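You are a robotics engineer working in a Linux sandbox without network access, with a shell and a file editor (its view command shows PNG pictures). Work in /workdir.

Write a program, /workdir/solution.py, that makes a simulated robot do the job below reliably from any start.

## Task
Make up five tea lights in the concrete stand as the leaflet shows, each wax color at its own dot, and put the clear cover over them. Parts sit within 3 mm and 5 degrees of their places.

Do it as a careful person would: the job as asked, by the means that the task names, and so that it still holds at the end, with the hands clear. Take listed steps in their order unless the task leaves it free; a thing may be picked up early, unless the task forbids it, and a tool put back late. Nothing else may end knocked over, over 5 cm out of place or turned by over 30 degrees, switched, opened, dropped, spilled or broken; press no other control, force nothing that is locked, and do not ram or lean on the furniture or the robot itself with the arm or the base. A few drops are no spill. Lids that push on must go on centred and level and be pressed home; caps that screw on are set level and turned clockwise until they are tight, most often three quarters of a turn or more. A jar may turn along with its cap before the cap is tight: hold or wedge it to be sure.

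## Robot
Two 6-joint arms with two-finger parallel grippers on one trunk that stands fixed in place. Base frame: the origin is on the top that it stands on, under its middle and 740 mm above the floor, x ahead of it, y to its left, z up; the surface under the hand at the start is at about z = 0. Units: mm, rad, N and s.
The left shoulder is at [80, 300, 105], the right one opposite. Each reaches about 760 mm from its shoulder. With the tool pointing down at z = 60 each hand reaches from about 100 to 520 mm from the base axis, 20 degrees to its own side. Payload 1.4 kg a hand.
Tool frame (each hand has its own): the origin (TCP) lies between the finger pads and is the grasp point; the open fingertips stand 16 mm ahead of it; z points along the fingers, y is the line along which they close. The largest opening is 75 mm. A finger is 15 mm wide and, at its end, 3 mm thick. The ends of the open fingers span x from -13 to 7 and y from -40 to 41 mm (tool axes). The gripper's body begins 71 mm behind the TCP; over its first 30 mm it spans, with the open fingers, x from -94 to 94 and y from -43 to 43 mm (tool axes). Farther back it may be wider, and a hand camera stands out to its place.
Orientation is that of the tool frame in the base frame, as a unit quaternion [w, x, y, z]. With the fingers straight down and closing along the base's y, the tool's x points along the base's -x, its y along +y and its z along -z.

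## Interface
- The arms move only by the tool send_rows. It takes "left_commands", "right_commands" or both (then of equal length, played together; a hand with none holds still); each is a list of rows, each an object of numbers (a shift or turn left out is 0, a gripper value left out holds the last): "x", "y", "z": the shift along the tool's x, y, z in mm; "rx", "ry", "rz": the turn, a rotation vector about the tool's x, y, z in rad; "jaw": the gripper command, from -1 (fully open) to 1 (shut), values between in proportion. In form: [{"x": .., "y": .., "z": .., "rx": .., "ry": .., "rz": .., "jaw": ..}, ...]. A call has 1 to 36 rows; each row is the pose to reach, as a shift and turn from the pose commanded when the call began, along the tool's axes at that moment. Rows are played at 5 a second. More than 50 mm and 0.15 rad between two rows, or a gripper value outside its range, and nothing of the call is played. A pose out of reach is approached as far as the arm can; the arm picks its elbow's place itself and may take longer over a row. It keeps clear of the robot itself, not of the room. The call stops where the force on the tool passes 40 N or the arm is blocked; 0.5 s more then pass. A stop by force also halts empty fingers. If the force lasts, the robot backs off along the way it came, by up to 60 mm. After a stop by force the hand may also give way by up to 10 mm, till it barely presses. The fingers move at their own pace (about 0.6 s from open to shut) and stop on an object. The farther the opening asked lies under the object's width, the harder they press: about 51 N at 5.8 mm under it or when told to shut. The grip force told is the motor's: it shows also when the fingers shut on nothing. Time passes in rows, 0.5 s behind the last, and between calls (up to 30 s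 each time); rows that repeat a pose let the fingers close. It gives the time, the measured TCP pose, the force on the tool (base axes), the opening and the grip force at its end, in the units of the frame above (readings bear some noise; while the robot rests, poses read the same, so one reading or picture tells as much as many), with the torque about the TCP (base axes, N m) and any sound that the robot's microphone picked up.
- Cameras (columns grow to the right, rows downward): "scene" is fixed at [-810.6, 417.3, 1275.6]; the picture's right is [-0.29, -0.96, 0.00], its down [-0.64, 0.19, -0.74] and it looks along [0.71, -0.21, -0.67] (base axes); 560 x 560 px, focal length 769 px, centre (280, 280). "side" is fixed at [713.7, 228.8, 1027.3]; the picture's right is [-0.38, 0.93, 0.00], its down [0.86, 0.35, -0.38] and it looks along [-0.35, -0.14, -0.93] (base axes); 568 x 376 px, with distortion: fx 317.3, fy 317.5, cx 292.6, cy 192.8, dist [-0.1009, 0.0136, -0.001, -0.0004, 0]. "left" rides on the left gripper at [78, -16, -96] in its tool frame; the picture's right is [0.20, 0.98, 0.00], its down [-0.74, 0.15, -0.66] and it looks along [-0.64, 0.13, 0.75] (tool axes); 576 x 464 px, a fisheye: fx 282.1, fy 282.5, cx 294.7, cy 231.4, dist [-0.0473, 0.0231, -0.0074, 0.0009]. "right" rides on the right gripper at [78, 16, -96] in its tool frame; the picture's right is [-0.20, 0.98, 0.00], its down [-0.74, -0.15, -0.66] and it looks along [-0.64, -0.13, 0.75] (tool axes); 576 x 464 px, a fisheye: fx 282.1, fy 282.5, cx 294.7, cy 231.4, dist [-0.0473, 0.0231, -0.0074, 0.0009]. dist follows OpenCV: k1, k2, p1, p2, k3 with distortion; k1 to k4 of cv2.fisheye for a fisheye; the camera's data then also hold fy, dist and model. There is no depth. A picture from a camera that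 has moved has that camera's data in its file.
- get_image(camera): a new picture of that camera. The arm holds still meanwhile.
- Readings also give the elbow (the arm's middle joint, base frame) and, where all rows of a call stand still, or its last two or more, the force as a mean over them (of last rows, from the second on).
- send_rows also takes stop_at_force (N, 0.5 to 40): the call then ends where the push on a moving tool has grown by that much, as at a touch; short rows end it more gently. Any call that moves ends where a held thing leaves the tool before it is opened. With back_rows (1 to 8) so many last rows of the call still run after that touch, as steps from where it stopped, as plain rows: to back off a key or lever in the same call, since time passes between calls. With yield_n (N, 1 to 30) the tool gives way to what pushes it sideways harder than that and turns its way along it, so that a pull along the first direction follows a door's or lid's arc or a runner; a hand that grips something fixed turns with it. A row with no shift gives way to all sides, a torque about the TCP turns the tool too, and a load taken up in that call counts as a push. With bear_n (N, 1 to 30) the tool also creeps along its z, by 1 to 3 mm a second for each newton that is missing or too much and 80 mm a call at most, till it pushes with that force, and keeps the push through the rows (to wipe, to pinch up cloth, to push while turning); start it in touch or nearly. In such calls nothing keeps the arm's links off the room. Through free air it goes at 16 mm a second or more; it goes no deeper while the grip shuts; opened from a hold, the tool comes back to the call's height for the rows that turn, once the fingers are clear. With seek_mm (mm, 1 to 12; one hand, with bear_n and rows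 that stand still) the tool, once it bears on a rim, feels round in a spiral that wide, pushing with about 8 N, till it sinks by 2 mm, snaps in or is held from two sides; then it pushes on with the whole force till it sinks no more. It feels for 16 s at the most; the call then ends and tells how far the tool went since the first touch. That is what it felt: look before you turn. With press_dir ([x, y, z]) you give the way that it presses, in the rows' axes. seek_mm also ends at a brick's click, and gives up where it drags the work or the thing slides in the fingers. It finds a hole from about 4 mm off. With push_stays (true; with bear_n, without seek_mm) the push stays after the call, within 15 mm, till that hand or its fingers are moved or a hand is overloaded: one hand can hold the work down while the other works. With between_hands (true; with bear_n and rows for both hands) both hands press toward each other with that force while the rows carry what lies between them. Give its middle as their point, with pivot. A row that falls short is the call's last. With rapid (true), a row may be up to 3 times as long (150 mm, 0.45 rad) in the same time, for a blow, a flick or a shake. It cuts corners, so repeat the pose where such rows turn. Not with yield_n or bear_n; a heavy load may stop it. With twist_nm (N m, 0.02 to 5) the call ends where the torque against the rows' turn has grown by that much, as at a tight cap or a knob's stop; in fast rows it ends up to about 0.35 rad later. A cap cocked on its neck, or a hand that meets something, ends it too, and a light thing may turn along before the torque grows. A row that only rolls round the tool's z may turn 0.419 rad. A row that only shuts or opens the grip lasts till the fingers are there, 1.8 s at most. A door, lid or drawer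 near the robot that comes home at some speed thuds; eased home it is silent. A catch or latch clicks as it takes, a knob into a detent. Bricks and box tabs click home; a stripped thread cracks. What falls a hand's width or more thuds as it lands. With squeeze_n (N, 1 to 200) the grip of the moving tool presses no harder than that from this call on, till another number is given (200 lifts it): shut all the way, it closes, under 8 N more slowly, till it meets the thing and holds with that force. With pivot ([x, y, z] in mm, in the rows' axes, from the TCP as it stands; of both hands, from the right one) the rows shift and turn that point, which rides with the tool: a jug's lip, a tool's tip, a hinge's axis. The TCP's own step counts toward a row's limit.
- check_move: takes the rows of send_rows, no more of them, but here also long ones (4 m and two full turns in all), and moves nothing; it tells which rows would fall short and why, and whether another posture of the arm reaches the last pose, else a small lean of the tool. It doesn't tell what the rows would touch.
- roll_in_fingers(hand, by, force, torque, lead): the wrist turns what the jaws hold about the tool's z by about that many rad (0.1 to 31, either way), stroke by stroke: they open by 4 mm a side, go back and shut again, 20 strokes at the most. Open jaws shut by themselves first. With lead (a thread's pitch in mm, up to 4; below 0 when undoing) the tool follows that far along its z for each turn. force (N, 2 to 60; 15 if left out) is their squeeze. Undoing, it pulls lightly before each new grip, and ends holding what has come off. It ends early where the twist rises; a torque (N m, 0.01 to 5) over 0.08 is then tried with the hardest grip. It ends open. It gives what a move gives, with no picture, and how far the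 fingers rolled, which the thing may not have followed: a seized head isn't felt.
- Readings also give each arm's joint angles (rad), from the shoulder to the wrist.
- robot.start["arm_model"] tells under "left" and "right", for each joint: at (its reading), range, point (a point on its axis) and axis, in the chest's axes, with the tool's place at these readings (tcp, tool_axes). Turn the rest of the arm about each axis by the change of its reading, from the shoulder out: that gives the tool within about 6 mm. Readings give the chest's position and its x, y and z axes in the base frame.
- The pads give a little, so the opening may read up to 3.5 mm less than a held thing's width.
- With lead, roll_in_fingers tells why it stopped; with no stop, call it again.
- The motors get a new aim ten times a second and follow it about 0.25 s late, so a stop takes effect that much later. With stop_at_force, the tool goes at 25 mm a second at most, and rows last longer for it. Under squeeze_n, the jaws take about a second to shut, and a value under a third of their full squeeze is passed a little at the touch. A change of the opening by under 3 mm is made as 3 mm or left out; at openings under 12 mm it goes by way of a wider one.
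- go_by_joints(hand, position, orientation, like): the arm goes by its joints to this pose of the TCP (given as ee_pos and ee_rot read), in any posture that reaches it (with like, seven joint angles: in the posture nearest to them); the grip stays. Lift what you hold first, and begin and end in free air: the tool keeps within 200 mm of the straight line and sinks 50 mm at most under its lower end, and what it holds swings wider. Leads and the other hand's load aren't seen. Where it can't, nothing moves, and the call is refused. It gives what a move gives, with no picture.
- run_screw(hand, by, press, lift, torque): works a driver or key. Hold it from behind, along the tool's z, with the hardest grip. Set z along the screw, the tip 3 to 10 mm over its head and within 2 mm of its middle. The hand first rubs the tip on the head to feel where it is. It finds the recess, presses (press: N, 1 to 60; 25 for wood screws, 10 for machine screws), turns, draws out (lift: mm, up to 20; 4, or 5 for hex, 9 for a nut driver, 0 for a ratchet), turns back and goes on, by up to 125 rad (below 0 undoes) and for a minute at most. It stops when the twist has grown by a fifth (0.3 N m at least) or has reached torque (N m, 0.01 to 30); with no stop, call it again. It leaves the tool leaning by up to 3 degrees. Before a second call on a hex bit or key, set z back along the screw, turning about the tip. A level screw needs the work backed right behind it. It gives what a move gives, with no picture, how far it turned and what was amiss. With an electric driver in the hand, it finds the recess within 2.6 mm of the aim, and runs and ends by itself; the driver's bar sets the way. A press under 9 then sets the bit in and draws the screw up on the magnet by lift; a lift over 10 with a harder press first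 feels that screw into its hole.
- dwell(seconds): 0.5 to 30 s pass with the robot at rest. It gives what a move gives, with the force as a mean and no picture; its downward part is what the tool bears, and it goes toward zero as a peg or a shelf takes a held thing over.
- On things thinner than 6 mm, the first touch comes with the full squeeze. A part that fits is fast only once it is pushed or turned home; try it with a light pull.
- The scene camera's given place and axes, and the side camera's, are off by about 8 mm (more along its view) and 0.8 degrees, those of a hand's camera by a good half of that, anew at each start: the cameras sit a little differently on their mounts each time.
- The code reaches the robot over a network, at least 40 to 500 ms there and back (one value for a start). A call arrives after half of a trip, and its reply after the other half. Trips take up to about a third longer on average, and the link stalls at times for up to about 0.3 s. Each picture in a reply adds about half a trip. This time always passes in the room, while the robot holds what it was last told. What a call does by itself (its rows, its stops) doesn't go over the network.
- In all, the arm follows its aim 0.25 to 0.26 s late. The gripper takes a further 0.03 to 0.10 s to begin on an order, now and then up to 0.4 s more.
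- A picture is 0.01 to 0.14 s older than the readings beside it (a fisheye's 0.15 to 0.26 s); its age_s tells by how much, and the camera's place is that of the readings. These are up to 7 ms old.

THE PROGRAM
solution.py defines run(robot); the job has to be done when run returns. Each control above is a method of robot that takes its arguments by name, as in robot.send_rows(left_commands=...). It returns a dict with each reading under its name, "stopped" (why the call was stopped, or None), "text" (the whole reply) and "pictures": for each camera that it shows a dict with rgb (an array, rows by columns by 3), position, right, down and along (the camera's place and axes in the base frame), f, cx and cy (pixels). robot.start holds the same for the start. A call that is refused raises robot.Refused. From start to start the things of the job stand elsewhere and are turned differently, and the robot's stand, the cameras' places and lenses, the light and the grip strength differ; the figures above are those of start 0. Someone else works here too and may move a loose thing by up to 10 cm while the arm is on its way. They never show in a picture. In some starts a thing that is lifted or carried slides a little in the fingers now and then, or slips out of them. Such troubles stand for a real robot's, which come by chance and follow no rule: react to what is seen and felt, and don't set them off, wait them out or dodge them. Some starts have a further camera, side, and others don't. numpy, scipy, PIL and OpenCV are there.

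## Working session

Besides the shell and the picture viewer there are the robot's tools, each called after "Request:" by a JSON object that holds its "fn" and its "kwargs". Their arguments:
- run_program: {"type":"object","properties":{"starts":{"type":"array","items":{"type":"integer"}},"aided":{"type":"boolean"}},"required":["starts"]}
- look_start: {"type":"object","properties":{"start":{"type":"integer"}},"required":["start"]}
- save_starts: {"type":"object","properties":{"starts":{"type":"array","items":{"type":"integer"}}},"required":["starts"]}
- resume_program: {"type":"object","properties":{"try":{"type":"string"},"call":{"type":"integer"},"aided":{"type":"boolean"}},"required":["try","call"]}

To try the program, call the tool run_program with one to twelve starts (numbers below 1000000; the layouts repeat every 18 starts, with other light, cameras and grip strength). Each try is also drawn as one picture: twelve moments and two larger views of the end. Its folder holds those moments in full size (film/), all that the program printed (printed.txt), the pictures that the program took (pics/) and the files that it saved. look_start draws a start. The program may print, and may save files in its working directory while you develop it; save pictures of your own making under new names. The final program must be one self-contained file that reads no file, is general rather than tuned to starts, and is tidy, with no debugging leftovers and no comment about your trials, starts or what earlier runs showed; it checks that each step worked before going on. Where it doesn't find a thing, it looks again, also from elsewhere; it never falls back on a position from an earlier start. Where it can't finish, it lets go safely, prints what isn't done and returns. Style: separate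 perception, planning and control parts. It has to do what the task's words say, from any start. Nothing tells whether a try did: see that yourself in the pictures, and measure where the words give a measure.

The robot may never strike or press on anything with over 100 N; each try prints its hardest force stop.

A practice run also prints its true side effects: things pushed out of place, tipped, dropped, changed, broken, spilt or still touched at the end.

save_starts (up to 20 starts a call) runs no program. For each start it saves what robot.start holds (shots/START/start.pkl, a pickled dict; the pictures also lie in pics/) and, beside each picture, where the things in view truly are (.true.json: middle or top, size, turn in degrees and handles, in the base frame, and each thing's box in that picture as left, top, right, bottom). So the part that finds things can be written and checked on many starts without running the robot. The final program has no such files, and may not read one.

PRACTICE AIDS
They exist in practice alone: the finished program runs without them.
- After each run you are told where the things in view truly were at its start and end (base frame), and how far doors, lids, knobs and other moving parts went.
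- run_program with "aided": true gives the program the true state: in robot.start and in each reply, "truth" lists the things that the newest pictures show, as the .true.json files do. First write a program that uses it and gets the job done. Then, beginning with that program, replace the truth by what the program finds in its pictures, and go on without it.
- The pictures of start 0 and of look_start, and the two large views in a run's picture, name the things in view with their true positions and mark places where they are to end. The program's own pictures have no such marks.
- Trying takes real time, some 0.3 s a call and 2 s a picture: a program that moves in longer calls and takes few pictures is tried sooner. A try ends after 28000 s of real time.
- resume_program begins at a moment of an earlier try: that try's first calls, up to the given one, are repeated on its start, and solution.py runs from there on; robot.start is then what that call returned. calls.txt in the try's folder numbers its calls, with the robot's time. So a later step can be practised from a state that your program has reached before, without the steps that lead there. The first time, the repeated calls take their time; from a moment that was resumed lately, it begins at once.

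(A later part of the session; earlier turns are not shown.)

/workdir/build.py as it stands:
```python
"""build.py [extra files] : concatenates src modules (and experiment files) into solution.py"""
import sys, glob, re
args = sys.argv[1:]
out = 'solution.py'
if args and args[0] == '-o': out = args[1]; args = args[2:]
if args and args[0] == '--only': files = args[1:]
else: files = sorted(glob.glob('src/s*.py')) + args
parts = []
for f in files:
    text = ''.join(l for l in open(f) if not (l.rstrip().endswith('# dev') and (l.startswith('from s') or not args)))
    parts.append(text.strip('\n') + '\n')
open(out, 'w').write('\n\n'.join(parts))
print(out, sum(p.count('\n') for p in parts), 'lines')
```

```bash
cd /workdir && cat src/s6_planning.py src/s6_transfers.py
```

```text
from s5_sight import *  # dev
# ======================================================================================
# Planning, part 1: clearances, routes and viewpoints
# ======================================================================================

TRAVEL_GAP = 12.0
SELF_GAP = 22.0  # the robot keeps up to this far from itself, and stalls rather than come nearer
UNREACHABLE = -1000.0


def other(hand):
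    return HANDS[1 - HANDS.index(hand)]


def sphere_gaps(centres, radii, others, other_radii):
    """The least gap between each batch entry's spheres and some other spheres."""
    squares = (centres**2).sum(-1)[..., None] + (others**2).sum(-1) - 2.0 * centres @ others.T
    return ((np.sqrt(np.maximum(squares, 0.0)) - other_radii).min(-1) - radii).min(-1)


def fixture_gaps(leaflet, centres, radii):
    """The least gap between each batch entry's spheres and the table, the leaflet, the wall behind it and the mast."""
    beside = leaflet.local(centres)
    wall = LEAFLET[2, 1] + 25.0 - beside[..., 1] - 0.08 * np.abs(beside[..., 0])
    gaps = np.min([centres[..., 2], leaflet_distance(beside) - 5.0, wall], 0) - radii
    return np.minimum(gaps.min(-1), sphere_gaps(centres, radii, *mast_spheres()) - 5.0)


def stance(hand, angle, out, height, pitch=0.0, roll=0.0):
    """A TCP pose by its bearing from the arm's base, its lean outward and its roll."""
    return Pose(ARM_BASE[hand] + out * heading(angle) + height * UP, tool_axes(angle, pitch) @ turn(2, roll))


@cache
def rest_pose(leaflet, hand):
    """A folded posture that leaves the middle of the table to the other arm."""
    outward = 1.0 if hand == "left" else -1.0
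    poses = [stance(hand, outward * angle, 200.0, 170.0, 0.12) for angle in np.arange(0.9, -1.0, -0.05)]
    return max(poses, key=lambda pose: min(fixture_gaps(leaflet, *robot_spheres(hand, inverse(hand, pose), column=False)), 25.0))


class Space:
    """What one arm has to keep clear of, with the opening and the load (spheres) that it has.

    The other arm is taken to be where it is, or at rest if the move is planned `ahead`.
    """

    def __init__(self, scene, hand, opening, load=None, without=(), ahead=False):
        self.scene, self.hand = scene, hand
        self.cylinders, self.boxes = scene.solids(without)
        q = inverse(other(hand), rest_pose(scene.leaflet, other(hand))) if ahead else scene.estimate.joints(other(hand))
        self.other_arm = robot_spheres(other(hand), q)
        self.centres, self.radii = gripper_spheres(hand, opening)
        if load is not None:
            self.centres, self.radii = np.vstack([self.centres, load[0]]), np.r_[self.radii, load[1]]

    def angles(self, poses):
        return self.scene.estimate.angles_for(self.hand, poses)

    def margins(self, poses):
        """How far the joints are from their limits, both as they will read and as they truly stand."""
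        return np.minimum(joint_margin(self.angles(poses)), joint_margin(inverse(self.hand, poses)))

    def gaps(self, poses):
        """The least room left at each of a batch of TCP poses."""
        q = self.angles(poses)
        gaps, reached = np.full(len(q), UNREACHABLE), self.margins(poses) > 0.0
        if reached.any():
            gaps[reached] = self._gaps(poses[reached], q[reached])
        return gaps

    def _gaps(self, poses, q):
        arm, arm_radii = arm_spheres(self.hand, q)
        gripper = self.centres @ poses.R.transpose(0, 2, 1) + poses.p[:, None]
        centres, radii = np.concatenate([arm, gripper], 1), np.r_[arm_radii, self.radii]
        gaps = [gripper[..., 2]]
        for x, y, top, radius in self.cylinders:
            gaps.append(box_distance(np.stack([norm(gripper[..., :2] - [x, y]) - radius, gripper[..., 2] - top], -1)))
        for pose, top in self.boxes:
            gaps.append(box_distance(np.abs(pose.local(gripper)) - [*OUTLINE, top]))
        own_arm = (norm(gripper[:, :, None] - arm[:, None, :8]) - arm_radii[:8] - self.radii[:, None]).min((1, 2))
        own_base = np.minimum(sphere_gaps(centres[:, 11:], radii[11:], *column_spheres(self.hand)),
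                              sphere_gaps(gripper, self.radii, ARM_BASE[self.hand][None], np.array([62.0])))
        itself = np.minimum(own_arm, own_base - 8.0)
        return np.min([(np.min(gaps, 0) - self.radii).min(1), fixture_gaps(self.scene.leaflet, centres, radii),
                       np.maximum(itself - SELF_GAP, itself / 3.0), sphere_gaps(centres, radii, *self.other_arm) - SELF_GAP], 0)


def sweep(hand, start, goal, step):
    """Poses that lead from start to goal round the arm's base, each within a row of the last."""
    (turn_from, out_from), (turn_to, out_to) = bearing(hand, start.p), bearing(hand, goal.p)
    axes = turn(2, -turn_from) @ start.R
    spin = to_rotvec(turn(2, -turn_to) @ goal.R @ axes.T)
    roll = inverse(hand, goal)[5] - inverse(hand, start)[5]
    if abs(roll) > 0.8 * np.pi and (spin @ axes[:, 2]) * roll < 0:
        spin -= 2 * np.pi * unit(spin)
    swing = turn_to - turn_from
    length = norm(np.array([swing * max(out_from, out_to), out_to - out_from, goal.p[2] - start.p[2]]))
    count = int(max(length / step, (abs(swing) + norm(spin)) / 0.135)) + 1
    poses = []
    for share in np.arange(1, count + 1) / count:
        angle = turn_from + share * swing
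        place = ARM_BASE[hand] + (out_from + share * (out_to - out_from)) * heading(angle)
        height = start.p[2] + share * (goal.p[2] - start.p[2])
        poses.append(Pose(at_height(place, height), turn(2, angle) @ from_rotvec(share * spin) @ axes))
    return poses


def leant(space, pose):
    """The pose, leant outward as far as the joints need."""
    if space.margins(pose) > 0.0:
        return pose
    across = heading(bearing(space.hand, pose.p)[0] - np.pi / 2)
    poses = batch([Pose(pose.p, from_rotvec(lean * across) @ pose.R) for lean in np.arange(0.0, 0.8, 0.02)])
    return poses[np.argmax(space.margins(poses) > 0.005)]


def route(space, start, goal, step=30.0):
    """Poses of a clear way from start to goal, as low and direct as there is one, or None."""
    hand = space.hand

    def stop_over(pose, height, reach):
        angle, out = bearing(hand, pose.p)
        return leant(space, Pose(at_height(ARM_BASE[hand] + min(out, reach) * heading(angle), height), pose.R))

    ends = np.maximum(space.gaps(batch([start, goal])), -60.0)
    if ends[1] < -6.0:
        return None
    top = max(start.p[2], goal.p[2])
    best, best_spare = None, -TRAVEL_GAP / 2
    for rise, reach in [(None, None), *itertools.product((0.0, 20.0, 50.0, 100.0, 170.0), (np.inf, 500.0, 380.0, 260.0))]:
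        stops = [] if rise is None else [stop_over(pose, top + rise, reach) for pose in (start, goal)]
        poses = [leant(space, pose) for origin, stop in itertools.pairwise([start, *stops, goal])
                 if norm(origin.step_to(stop)) > 1e-3 for pose in sweep(hand, origin, stop, step)] or [goal]
        way = batch(poses)
        needed = np.minimum(ends[0] + 0.15 * norm(way.p - start.p), ends[1] + 0.15 * norm(way.p - goal.p))
        spare = (space.gaps(way) - np.minimum(needed - 1.0, TRAVEL_GAP)).min()
        if spare >= 0.0:
            return poses
        if spare > best_spare:
            best, best_spare = poses, spare
    return best


def viewpoints(scene, hands, interest, count):
    """For each hand, poses that show most of the cells of interest, above all those seldom seen."""
    rings = [(170.0, 110.0, -0.25), (230.0, 115.0, -0.12), (340.0, 125.0, 0.1), (430.0, 140.0, 0.27),
             (520.0, 140.0, 0.5), (600.0, 130.0, 0.72)]
    cells, worth = CELLS[interest > 0], interest[interest > 0]
    choices, shown = [], []
    for hand in hands:
        space, camera = Space(scene, hand, FULL_OPENING, ahead=True), scene.estimate.camera(hand)
        poses = batch([leant(space, stance(hand, angle, *ring, roll))
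                       for ring in rings for angle in np.arange(-2.1, 2.11, 0.21) for roll in (-1.2, -0.5, 0.0, 0.5, 1.2)])
        for index in np.flatnonzero(space.gaps(poses) > 25.0):
            eye = poses[index] @ scene.estimate.seat(hand)
            halfway = scene.leaflet.local((cells + eye.p) / 2)
            choices.append((hand, poses[index]))
            shown.append(shows_well(scene.open_view[hand], camera.at(eye), cells) & (leaflet_distance(halfway) > 0.0))
    chosen = {hand: [] for hand in hands}
    shown = np.array(shown, float)
    for _ in range(count if choices else 0):
        best = np.argmax(shown @ worth)
        if shown[best] @ worth > 0.0:
            chosen[choices[best][0]].append(choices[best][1])
            worth = worth * (1.0 - 0.65 * shown[best])
            shown[best] = 0.0
    return {hand: sorted(poses, key=lambda pose: bearing(hand, pose.p)[0]) for hand, poses in chosen.items()}
from s6_planning import *  # dev
# ======================================================================================
# Planning, part 2: how to take hold of a part and where to put it
# ======================================================================================

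# A cup is pinched by its wall, as it would buckle if it were squeezed across.
WALL = 19.3
OPEN_FOR = {"cup": 17.0, "wick": 20.0, "wax": 50.0, "cover": FULL_OPENING}
RELEASE_TO = {"cup": 13.0, "wick": 13.0, "wax": 43.0, "cover": 72.0}
BITE = {"cup": 9.0, "wick": 7.0, "wax": 7.0, "cover": 20.0}  # how far below a part's top the fingertips go
DEEP_BITE = {"cup": 11.0, "wick": 11.0, "wax": 12.0}  # the same, where it goes down on the table again
RELEASE_HEIGHT = {"cup": 12.5, "wick": 12.8, "wax": 22.0, "cover": LEDGE}  # of a part's foot, in the stand
AIM_HEIGHT = {"cup": 23.0, "wick": 24.0, "wax": 47.0, "cover": 26.0}  # where it is lined up
CARRY_HEIGHT = {"cup": 42.0, "wick": 48.0, "wax": 54.0, "cover": 52.0}  # where it comes in over the stand
TIPPING_DIP = 9.0  # how far the hand sinks as it tips a cup that is too far for an upright hold
YAWS = np.radians(np.arange(0.0, 360.0, 12.0))
PITCHES = np.radians(np.arange(-15.0, 50.0, 3.0))
NO_WAY = 1000.0


@dataclass
class Transfer:
    """One hand takes a part at `hold`, the TCP's pose from the part's foot."""
    hand: str
    hold: Pose
    cost: float
    spot: np.ndarray = None  # a place on the table, if the part can't go straight into the stand


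def holds(kind, hand, bite, yaws=YAWS, along=0.0):
    """TCP poses relative to a part's foot, for each pitch and yaw."""
    pitch, yaw = grid(PITCHES, yaws).reshape(-1, 2).T
    axes = tool_axes(yaw, pitch)
    middle = np.stack([-2.0 + 4.0 * np.clip(pitch / 0.5, -1.0, 1.0), 0.0 * pitch, FINGERTIP - 0.4 + 0.0 * pitch], -1)
    if kind == "cup":
        middle[:, 1] = -WALL if hand == "left" else WALL
        along = -2.0 * (1.0 - pitch[:, None] / 0.37)
    return Pose((HEIGHT[kind] - bite) * UP + along * heading(yaw) - (axes @ middle[..., None])[..., 0], axes)


def far_holds(toward):
    """TCP poses that reach farthest: one finger over a cup's near rim, the other outside under it."""
    pitch, yaw, roll = grid(np.radians(np.arange(30.0, 67.0, 2.0)), toward + np.linspace(-0.3, 0.3, 7), [-1.0, 1.0]).reshape(-1, 3).T
    axes = tool_axes(yaw, pitch) @ turn(2, roll * np.pi / 2)
    lower_tip = np.stack([-1.5 + 0.0 * roll, -np.sign(axes[:, 2, 1]) * OPEN_FOR["cup"] / 2, FINGERTIP + 0.0 * roll], -1)
    return Pose(7.0 * UP - (WALL + 2.5) * heading(yaw) - (axes @ lower_tip[..., None])[..., 0], axes)


def tipping_pull(hold):
    """The level pull on a cup's rim that tips it till its wall lies between the pads of a far hold."""
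    slope = np.arcsin(np.abs(hold.R[..., 2, 1:2]))
    return -HEIGHT["cup"] * np.sin(slope - 0.35) * unit(hold.R[..., 2] * [1.0, 1.0, 0.0])


def turned(hold, yaws):
    return Pose(turn(2, yaws) @ hold.p, turn(2, yaws) @ hold.R)


def backed_off(poses, distance):
    """Poses drawn back, halfway between along the fingers and straight up."""
    return poses.shifted(distance * unit(UP - poses.R[..., 2]))


def load_spheres(kind, pose):
    """Spheres that cover a part with its foot at `pose` in the tool frame."""
    if kind == "cover":
        centres, radius = grid(np.linspace(-112.0, 112.0, 12), [-15.0, 15.0], [15.0, 28.0]).reshape(-1, 3), 17.0
    elif kind == "wick":
        centres, radius = np.vstack([circle(3.0 * UP, 4.0, BRIGHT, 4).points, 12.0 * UP]), 4.0
    else:
        centres, radius = circle(HEIGHT[kind] / 2 * UP, RADIUS[kind] - 10.0, BRIGHT, 6).points, 12.0
    return pose(centres), np.full(len(centres), radius)


def pose_costs(space, stages, least_gap=1.5):
    """How awkward a move through the stages is, for each entry of the batches."""
    gaps = np.min([space.gaps(poses) for poses in stages], 0)
    q = np.array([space.angles(poses) for poses in stages])
    margins = np.min([space.margins(poses) for poses in stages], 0)
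    strain = np.maximum(0.1 - margins, 0.0) * 8.0 + np.maximum(0.7 - q[..., 2], 0.0).max(0) * 3.0
    return np.where(gaps > least_gap, 0.3 * np.maximum(7.0 - gaps, 0.0) + strain + 0.1 * np.abs(q[0, :, 5]), NO_WAY)


def table_costs(scene, hand, thing, place, hold):
    """Costs of having the open fingers round a part that stands at a place on the table."""
    space = Space(scene, hand, OPEN_FOR[thing.kind], without=[thing], ahead=True)
    return pose_costs(space, [backed_off(hold.shifted(place), distance) for distance in (0.0, 15.0, 32.0)])


def repeat_costs(hand, thing, hold):
    """Costs of holds that are like those that have failed."""
    unlike = [((hold.R - failed.R) ** 2).sum((1, 2)) for name, failed in thing.tried if name == hand]
    return sum(1.0 + 4.0 * np.exp(-2.0 * difference) for difference in unlike)


def eye_height(scene, hand, poses):
    return (poses.p + poses.R @ scene.estimate.seat(hand).p)[:, 2]


def take_costs(scene, hand, thing, place, hold):
    """Costs of taking a part from a place on the table. A low camera sees it badly."""
    failures = repeat_costs(hand, thing, hold) if norm(place - thing.place) < 1.0 else 0.0
    return table_costs(scene, hand, thing, place, hold) + 0.4 * np.maximum(52.0 - eye_height(scene, hand, hold), 0.0) + failures


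def far_costs(scene, hand, cup, hold):
    """Costs of taking a cup by far holds. The hand ends nearer, and so low that things stand taller beside it."""
    space = Space(scene, hand, OPEN_FOR["cup"], without=[cup], ahead=True)
    space.cylinders[:, 2] += TIPPING_DIP
    crowding = np.minimum(pose_costs(space, [hold.shifted(cup.place + tipping_pull(hold))]), 4.0)
    return take_costs(scene, hand, cup, cup.place, hold) + crowding + 6.0 * (1.0 + hold.R[:, 2, 2])


def blindness(scene, hand, poses):
    """How little of the stand the hand's camera sees past its fingers and their load, at each TCP pose."""
    marks = scene.one("stand").pose(grid(np.linspace(-120.0, 120.0, 11), [-24.0, 24.0], [HEIGHT["stand"]]).reshape(-1, 3))
    local = scene.estimate.seat(hand).local((marks - poses.p[:, None]) @ poses.R)
    view = scene.busy_view[hand]
    shown = (view.colours(view.camera.pixels(local), view.clear) > 0) * np.minimum(130.0 / norm(local), 1.0) ** 2
    return np.maximum(1.0 - shown.sum(1) / 8.0, 0.0)


def pocket_costs(scene, hand, kind, pocket, hold):
    space = Space(scene, hand, RELEASE_TO[kind], without=scene.stacks[pocket], ahead=True)
    heights = (RELEASE_HEIGHT[kind], AIM_HEIGHT[kind], max(AIM_HEIGHT[kind], 36.0))
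    stages = [hold.shifted(scene.pocket(pocket) + height * UP) for height in heights]
    return pose_costs(space, stages) + 3.0 * blindness(scene, hand, stages[1])


def cover_costs(scene, hand, hold):
    space = Space(scene, hand, FULL_OPENING, without=scene.of_kind("cover"), ahead=True)
    return pose_costs(space, [hold.shifted(scene.one("stand").place + height * UP) for height in (LEDGE, CARRY_HEIGHT["cover"] - 4.0)])


def join(hand, hold, take, put, pitch_cost, spot=None):
    """The cheapest transfer, given the costs of taking and of putting by pitch and yaw."""
    take, put = take.reshape(len(PITCHES), -1), put.reshape(len(PITCHES), -1)
    costs = take.min(1) + put.min(1) + pitch_cost * np.abs(PITCHES + 0.05)
    best = costs.argmin()
    return Transfer(hand, hold[best * take.shape[1] + take[best].argmin()], costs[best], spot)


def cheapest(transfers):
    return min(transfers, key=lambda transfer: transfer.cost)


def free_spots(scene, thing, hands):
    """Free places on the table in easy reach of the hands, well apart, the best first."""
    spots = np.reshape([place for place in scene.bare_places() if norm(place - thing.place) > 40.0], (-1, 3))
    room = np.array([scene.room(spot, thing) for spot in spots])
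    stretch = np.max([np.abs(norm(spots - ARM_BASE[hand]) - 350.0) for hand in hands], 0)
    costs = np.maximum(65.0 - room, 0.0) * 4.0 + np.maximum(stretch - 50.0, 0.0) * 1.5 + 0.1 * norm(spots - thing.place)
    chosen = []
    for index in np.argsort(costs):
        if room[index] > RADIUS[thing.kind] + 15.0 and all(norm(spots[index] - spot) > 40.0 for spot in chosen):
            chosen.append(spots[index])
    return chosen


def plan_transfer(scene, thing, pocket):
    """The best way to bring a round part to a pocket: straight, or first to a spot on the table."""
    kind = thing.kind
    hold, deep = ({hand: holds(kind, hand, bite[kind]) for hand in HANDS} for bite in (BITE, DEEP_BITE))
    puts = {hand: pocket_costs(scene, hand, kind, pocket, hold[hand]) for hand in HANDS}

    def straight(hand, place):
        return join(hand, hold[hand], take_costs(scene, hand, thing, place, hold[hand]), puts[hand], 8.0)

    best = cheapest([straight(hand, thing.place) for hand in HANDS])
    putter = min(HANDS, key=lambda hand: join(hand, hold[hand], 0.0 * puts[hand], puts[hand], 8.0).cost)
    for hand in HANDS if best.cost > 5.0 else ():
        take = take_costs(scene, hand, thing, thing.place, deep[hand])
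        far = far_holds(bearing(hand, thing.place)[0])
        stretch = far_costs(scene, hand, thing, far) if kind == "cup" else [NO_WAY]
        for spot in free_spots(scene, thing, {hand, putter})[:4] if min(*take, *stretch) < NO_WAY else []:
            first = cheapest([join(hand, deep[hand], take, table_costs(scene, hand, thing, spot, deep[hand]), 1.0, spot),
                              Transfer(hand, far[np.argmin(stretch)], np.min(stretch) + 2.0, spot)])
            first.cost += 2.5 + straight(putter, spot).cost
            best = cheapest([best, first])
    return best if best.cost < NO_WAY else None


def plan_cover(scene, cover):
    """The best way to bring the cover over the stand, held as near its middle as can be."""
    ends, transfers = np.array([0.0, np.pi]), []
    for hand, along in itertools.product(HANDS, (0.0, -12.0, 12.0, -25.0, 25.0, -45.0, 45.0)):
        space = Space(scene, hand, FULL_OPENING, without=[cover], ahead=True)
        hold, fitted = (holds("cover", hand, BITE["cover"], thing.pose.yaw + ends, along) for thing in (cover, scene.one("stand")))
        take = pose_costs(space, [hold.shifted(cover.place + rise * UP) for rise in (0.0, 8.0)])
        take += repeat_costs(hand, cover, hold) + 0.06 * abs(along) + 0.3 * np.maximum(100.0 - eye_height(scene, hand, hold), 0.0)
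        transfers.append(join(hand, hold, take, cover_costs(scene, hand, fitted), 3.0))
    best = cheapest(transfers)
    return best if best.cost < NO_WAY else None


def plan_put(scene, hand, hold, pocket):
    """The best yaw for the carried part in its pocket, or for the cover on the stand; None if there is none."""
    if pocket == ON_TOP:
        yaws = scene.one("stand").pose.yaw + np.array([0.0, np.pi])
        costs = cover_costs(scene, hand, turned(hold, yaws))
    else:
        yaws, costs = YAWS, pocket_costs(scene, hand, scene.carried.kind, pocket, turned(hold, YAWS))
    return yaws[costs.argmin()] if costs.min() < NO_WAY else None


def plan_set_down(scene, hand, hold, spot=None):
    """A pose on the table for the carried part: at a spot, else at another free one or where it came from."""
    thing = scene.carried
    spots = [] if thing.kind == "cover" else [spot] * (spot is not None) + free_spots(scene, thing, [hand])[:12]
    for place in spots:
        costs = table_costs(scene, hand, thing, place, turned(hold, YAWS))
        if costs.min() < NO_WAY and scene.room(place) > RADIUS[thing.kind] + 10.0:
            return on_table(*place[:2], YAWS[costs.argmin()])
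    return thing.pose
```

```bash
cd /workdir && mkdir -p bak/c12 && cp src/*.py bak/c12/ && python3 build.py exp/dev.py && wc -l solution.py && python3 -c "import ast;ast.parse(open('solution.py').read())" && cat tmp/ck.py tmp/fin.py
```

```text
solution.py 2453 lines
2477 solution.py
"""history of cocked cups and stand moves"""
import sys; sys.path.insert(0,'/workdir')
from lg import *
for run in sorted(sum((glob.glob(f'/workdir/runs/{int(a):03d}_*') for a in sys.argv[1:]),[])):
    s,log=load(run); hist={}; last=None; out=[]
    for e in log:
        T=e['reply'].get('truth',[]); st=near(T,'stand',np.zeros(3))
        if not st: continue
        S=on_table(*st['centre'][:2],np.radians(st['yaw']))
        if last is not None and norm(S([120,0,0])-last([120,0,0]))+norm(S([-120,0,0])-last([-120,0,0]))>5: out.append(f"#{e['no']} STAND {(S.p-last.p)[:2].round()} {np.degrees(wrap(S.yaw-last.yaw)):.0f}"); last=S
        last=last or S
        for t in T:
            if kind_of(t['name'])!='cup' or not 16<t['centre'][2]<31: continue
            l=S.local(t['centre']); k=int(round(l[0]/48))
            if abs(l[1])>20 or abs(k)>2 or 'put_in' in e['tag'] and k not in hist: continue
            c=t['tilt']>5
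            if hist.get(k,False)!=c: out.append(f"#{e['no']} cup{k} tilt {t['tilt']} {short(e['tag'])[-14:]}")
            hist[k]=c
    if out: print(run[-12:].split('/')[-1],' | '.join(out))
"""fin.py run : last true state of each part, in the stand's frame"""
from lg import *
def final(run):
    s,log=load(run); last=None; parts={}
    for e in log:
        T=e['reply'].get('truth',[]); S=[t for t in T if kind_of(t['name'])=='stand']
        if S: last=on_table(*S[0]['centre'][:2],np.radians(S[0]['yaw']))
        B=e.get('after')
        for t in T if last is not None and B and not B['load'] else []:
            k=kind_of(t['name']); l=last.local(t['centre'])
            if k in RADIUS and abs(l[1])<15 and abs(l[0])<120 and l[2]>15: parts.setdefault((k,int(round(l[0]/48))),[]).append((t['tilt'],t['centre'][2]))
    return parts
if __name__=='__main__':
  for run in sorted(glob.glob(f'/workdir/runs/{int(sys.argv[1]):03d}_*')):
    p=final(run); print(run[-3:],' | '.join(' '.join('>'.join(str(x) for x,_ in itertools.groupby(a for a,b in v)) for (k,i),v in sorted(p.items()) if k==kind) for kind in LAYERS))
```

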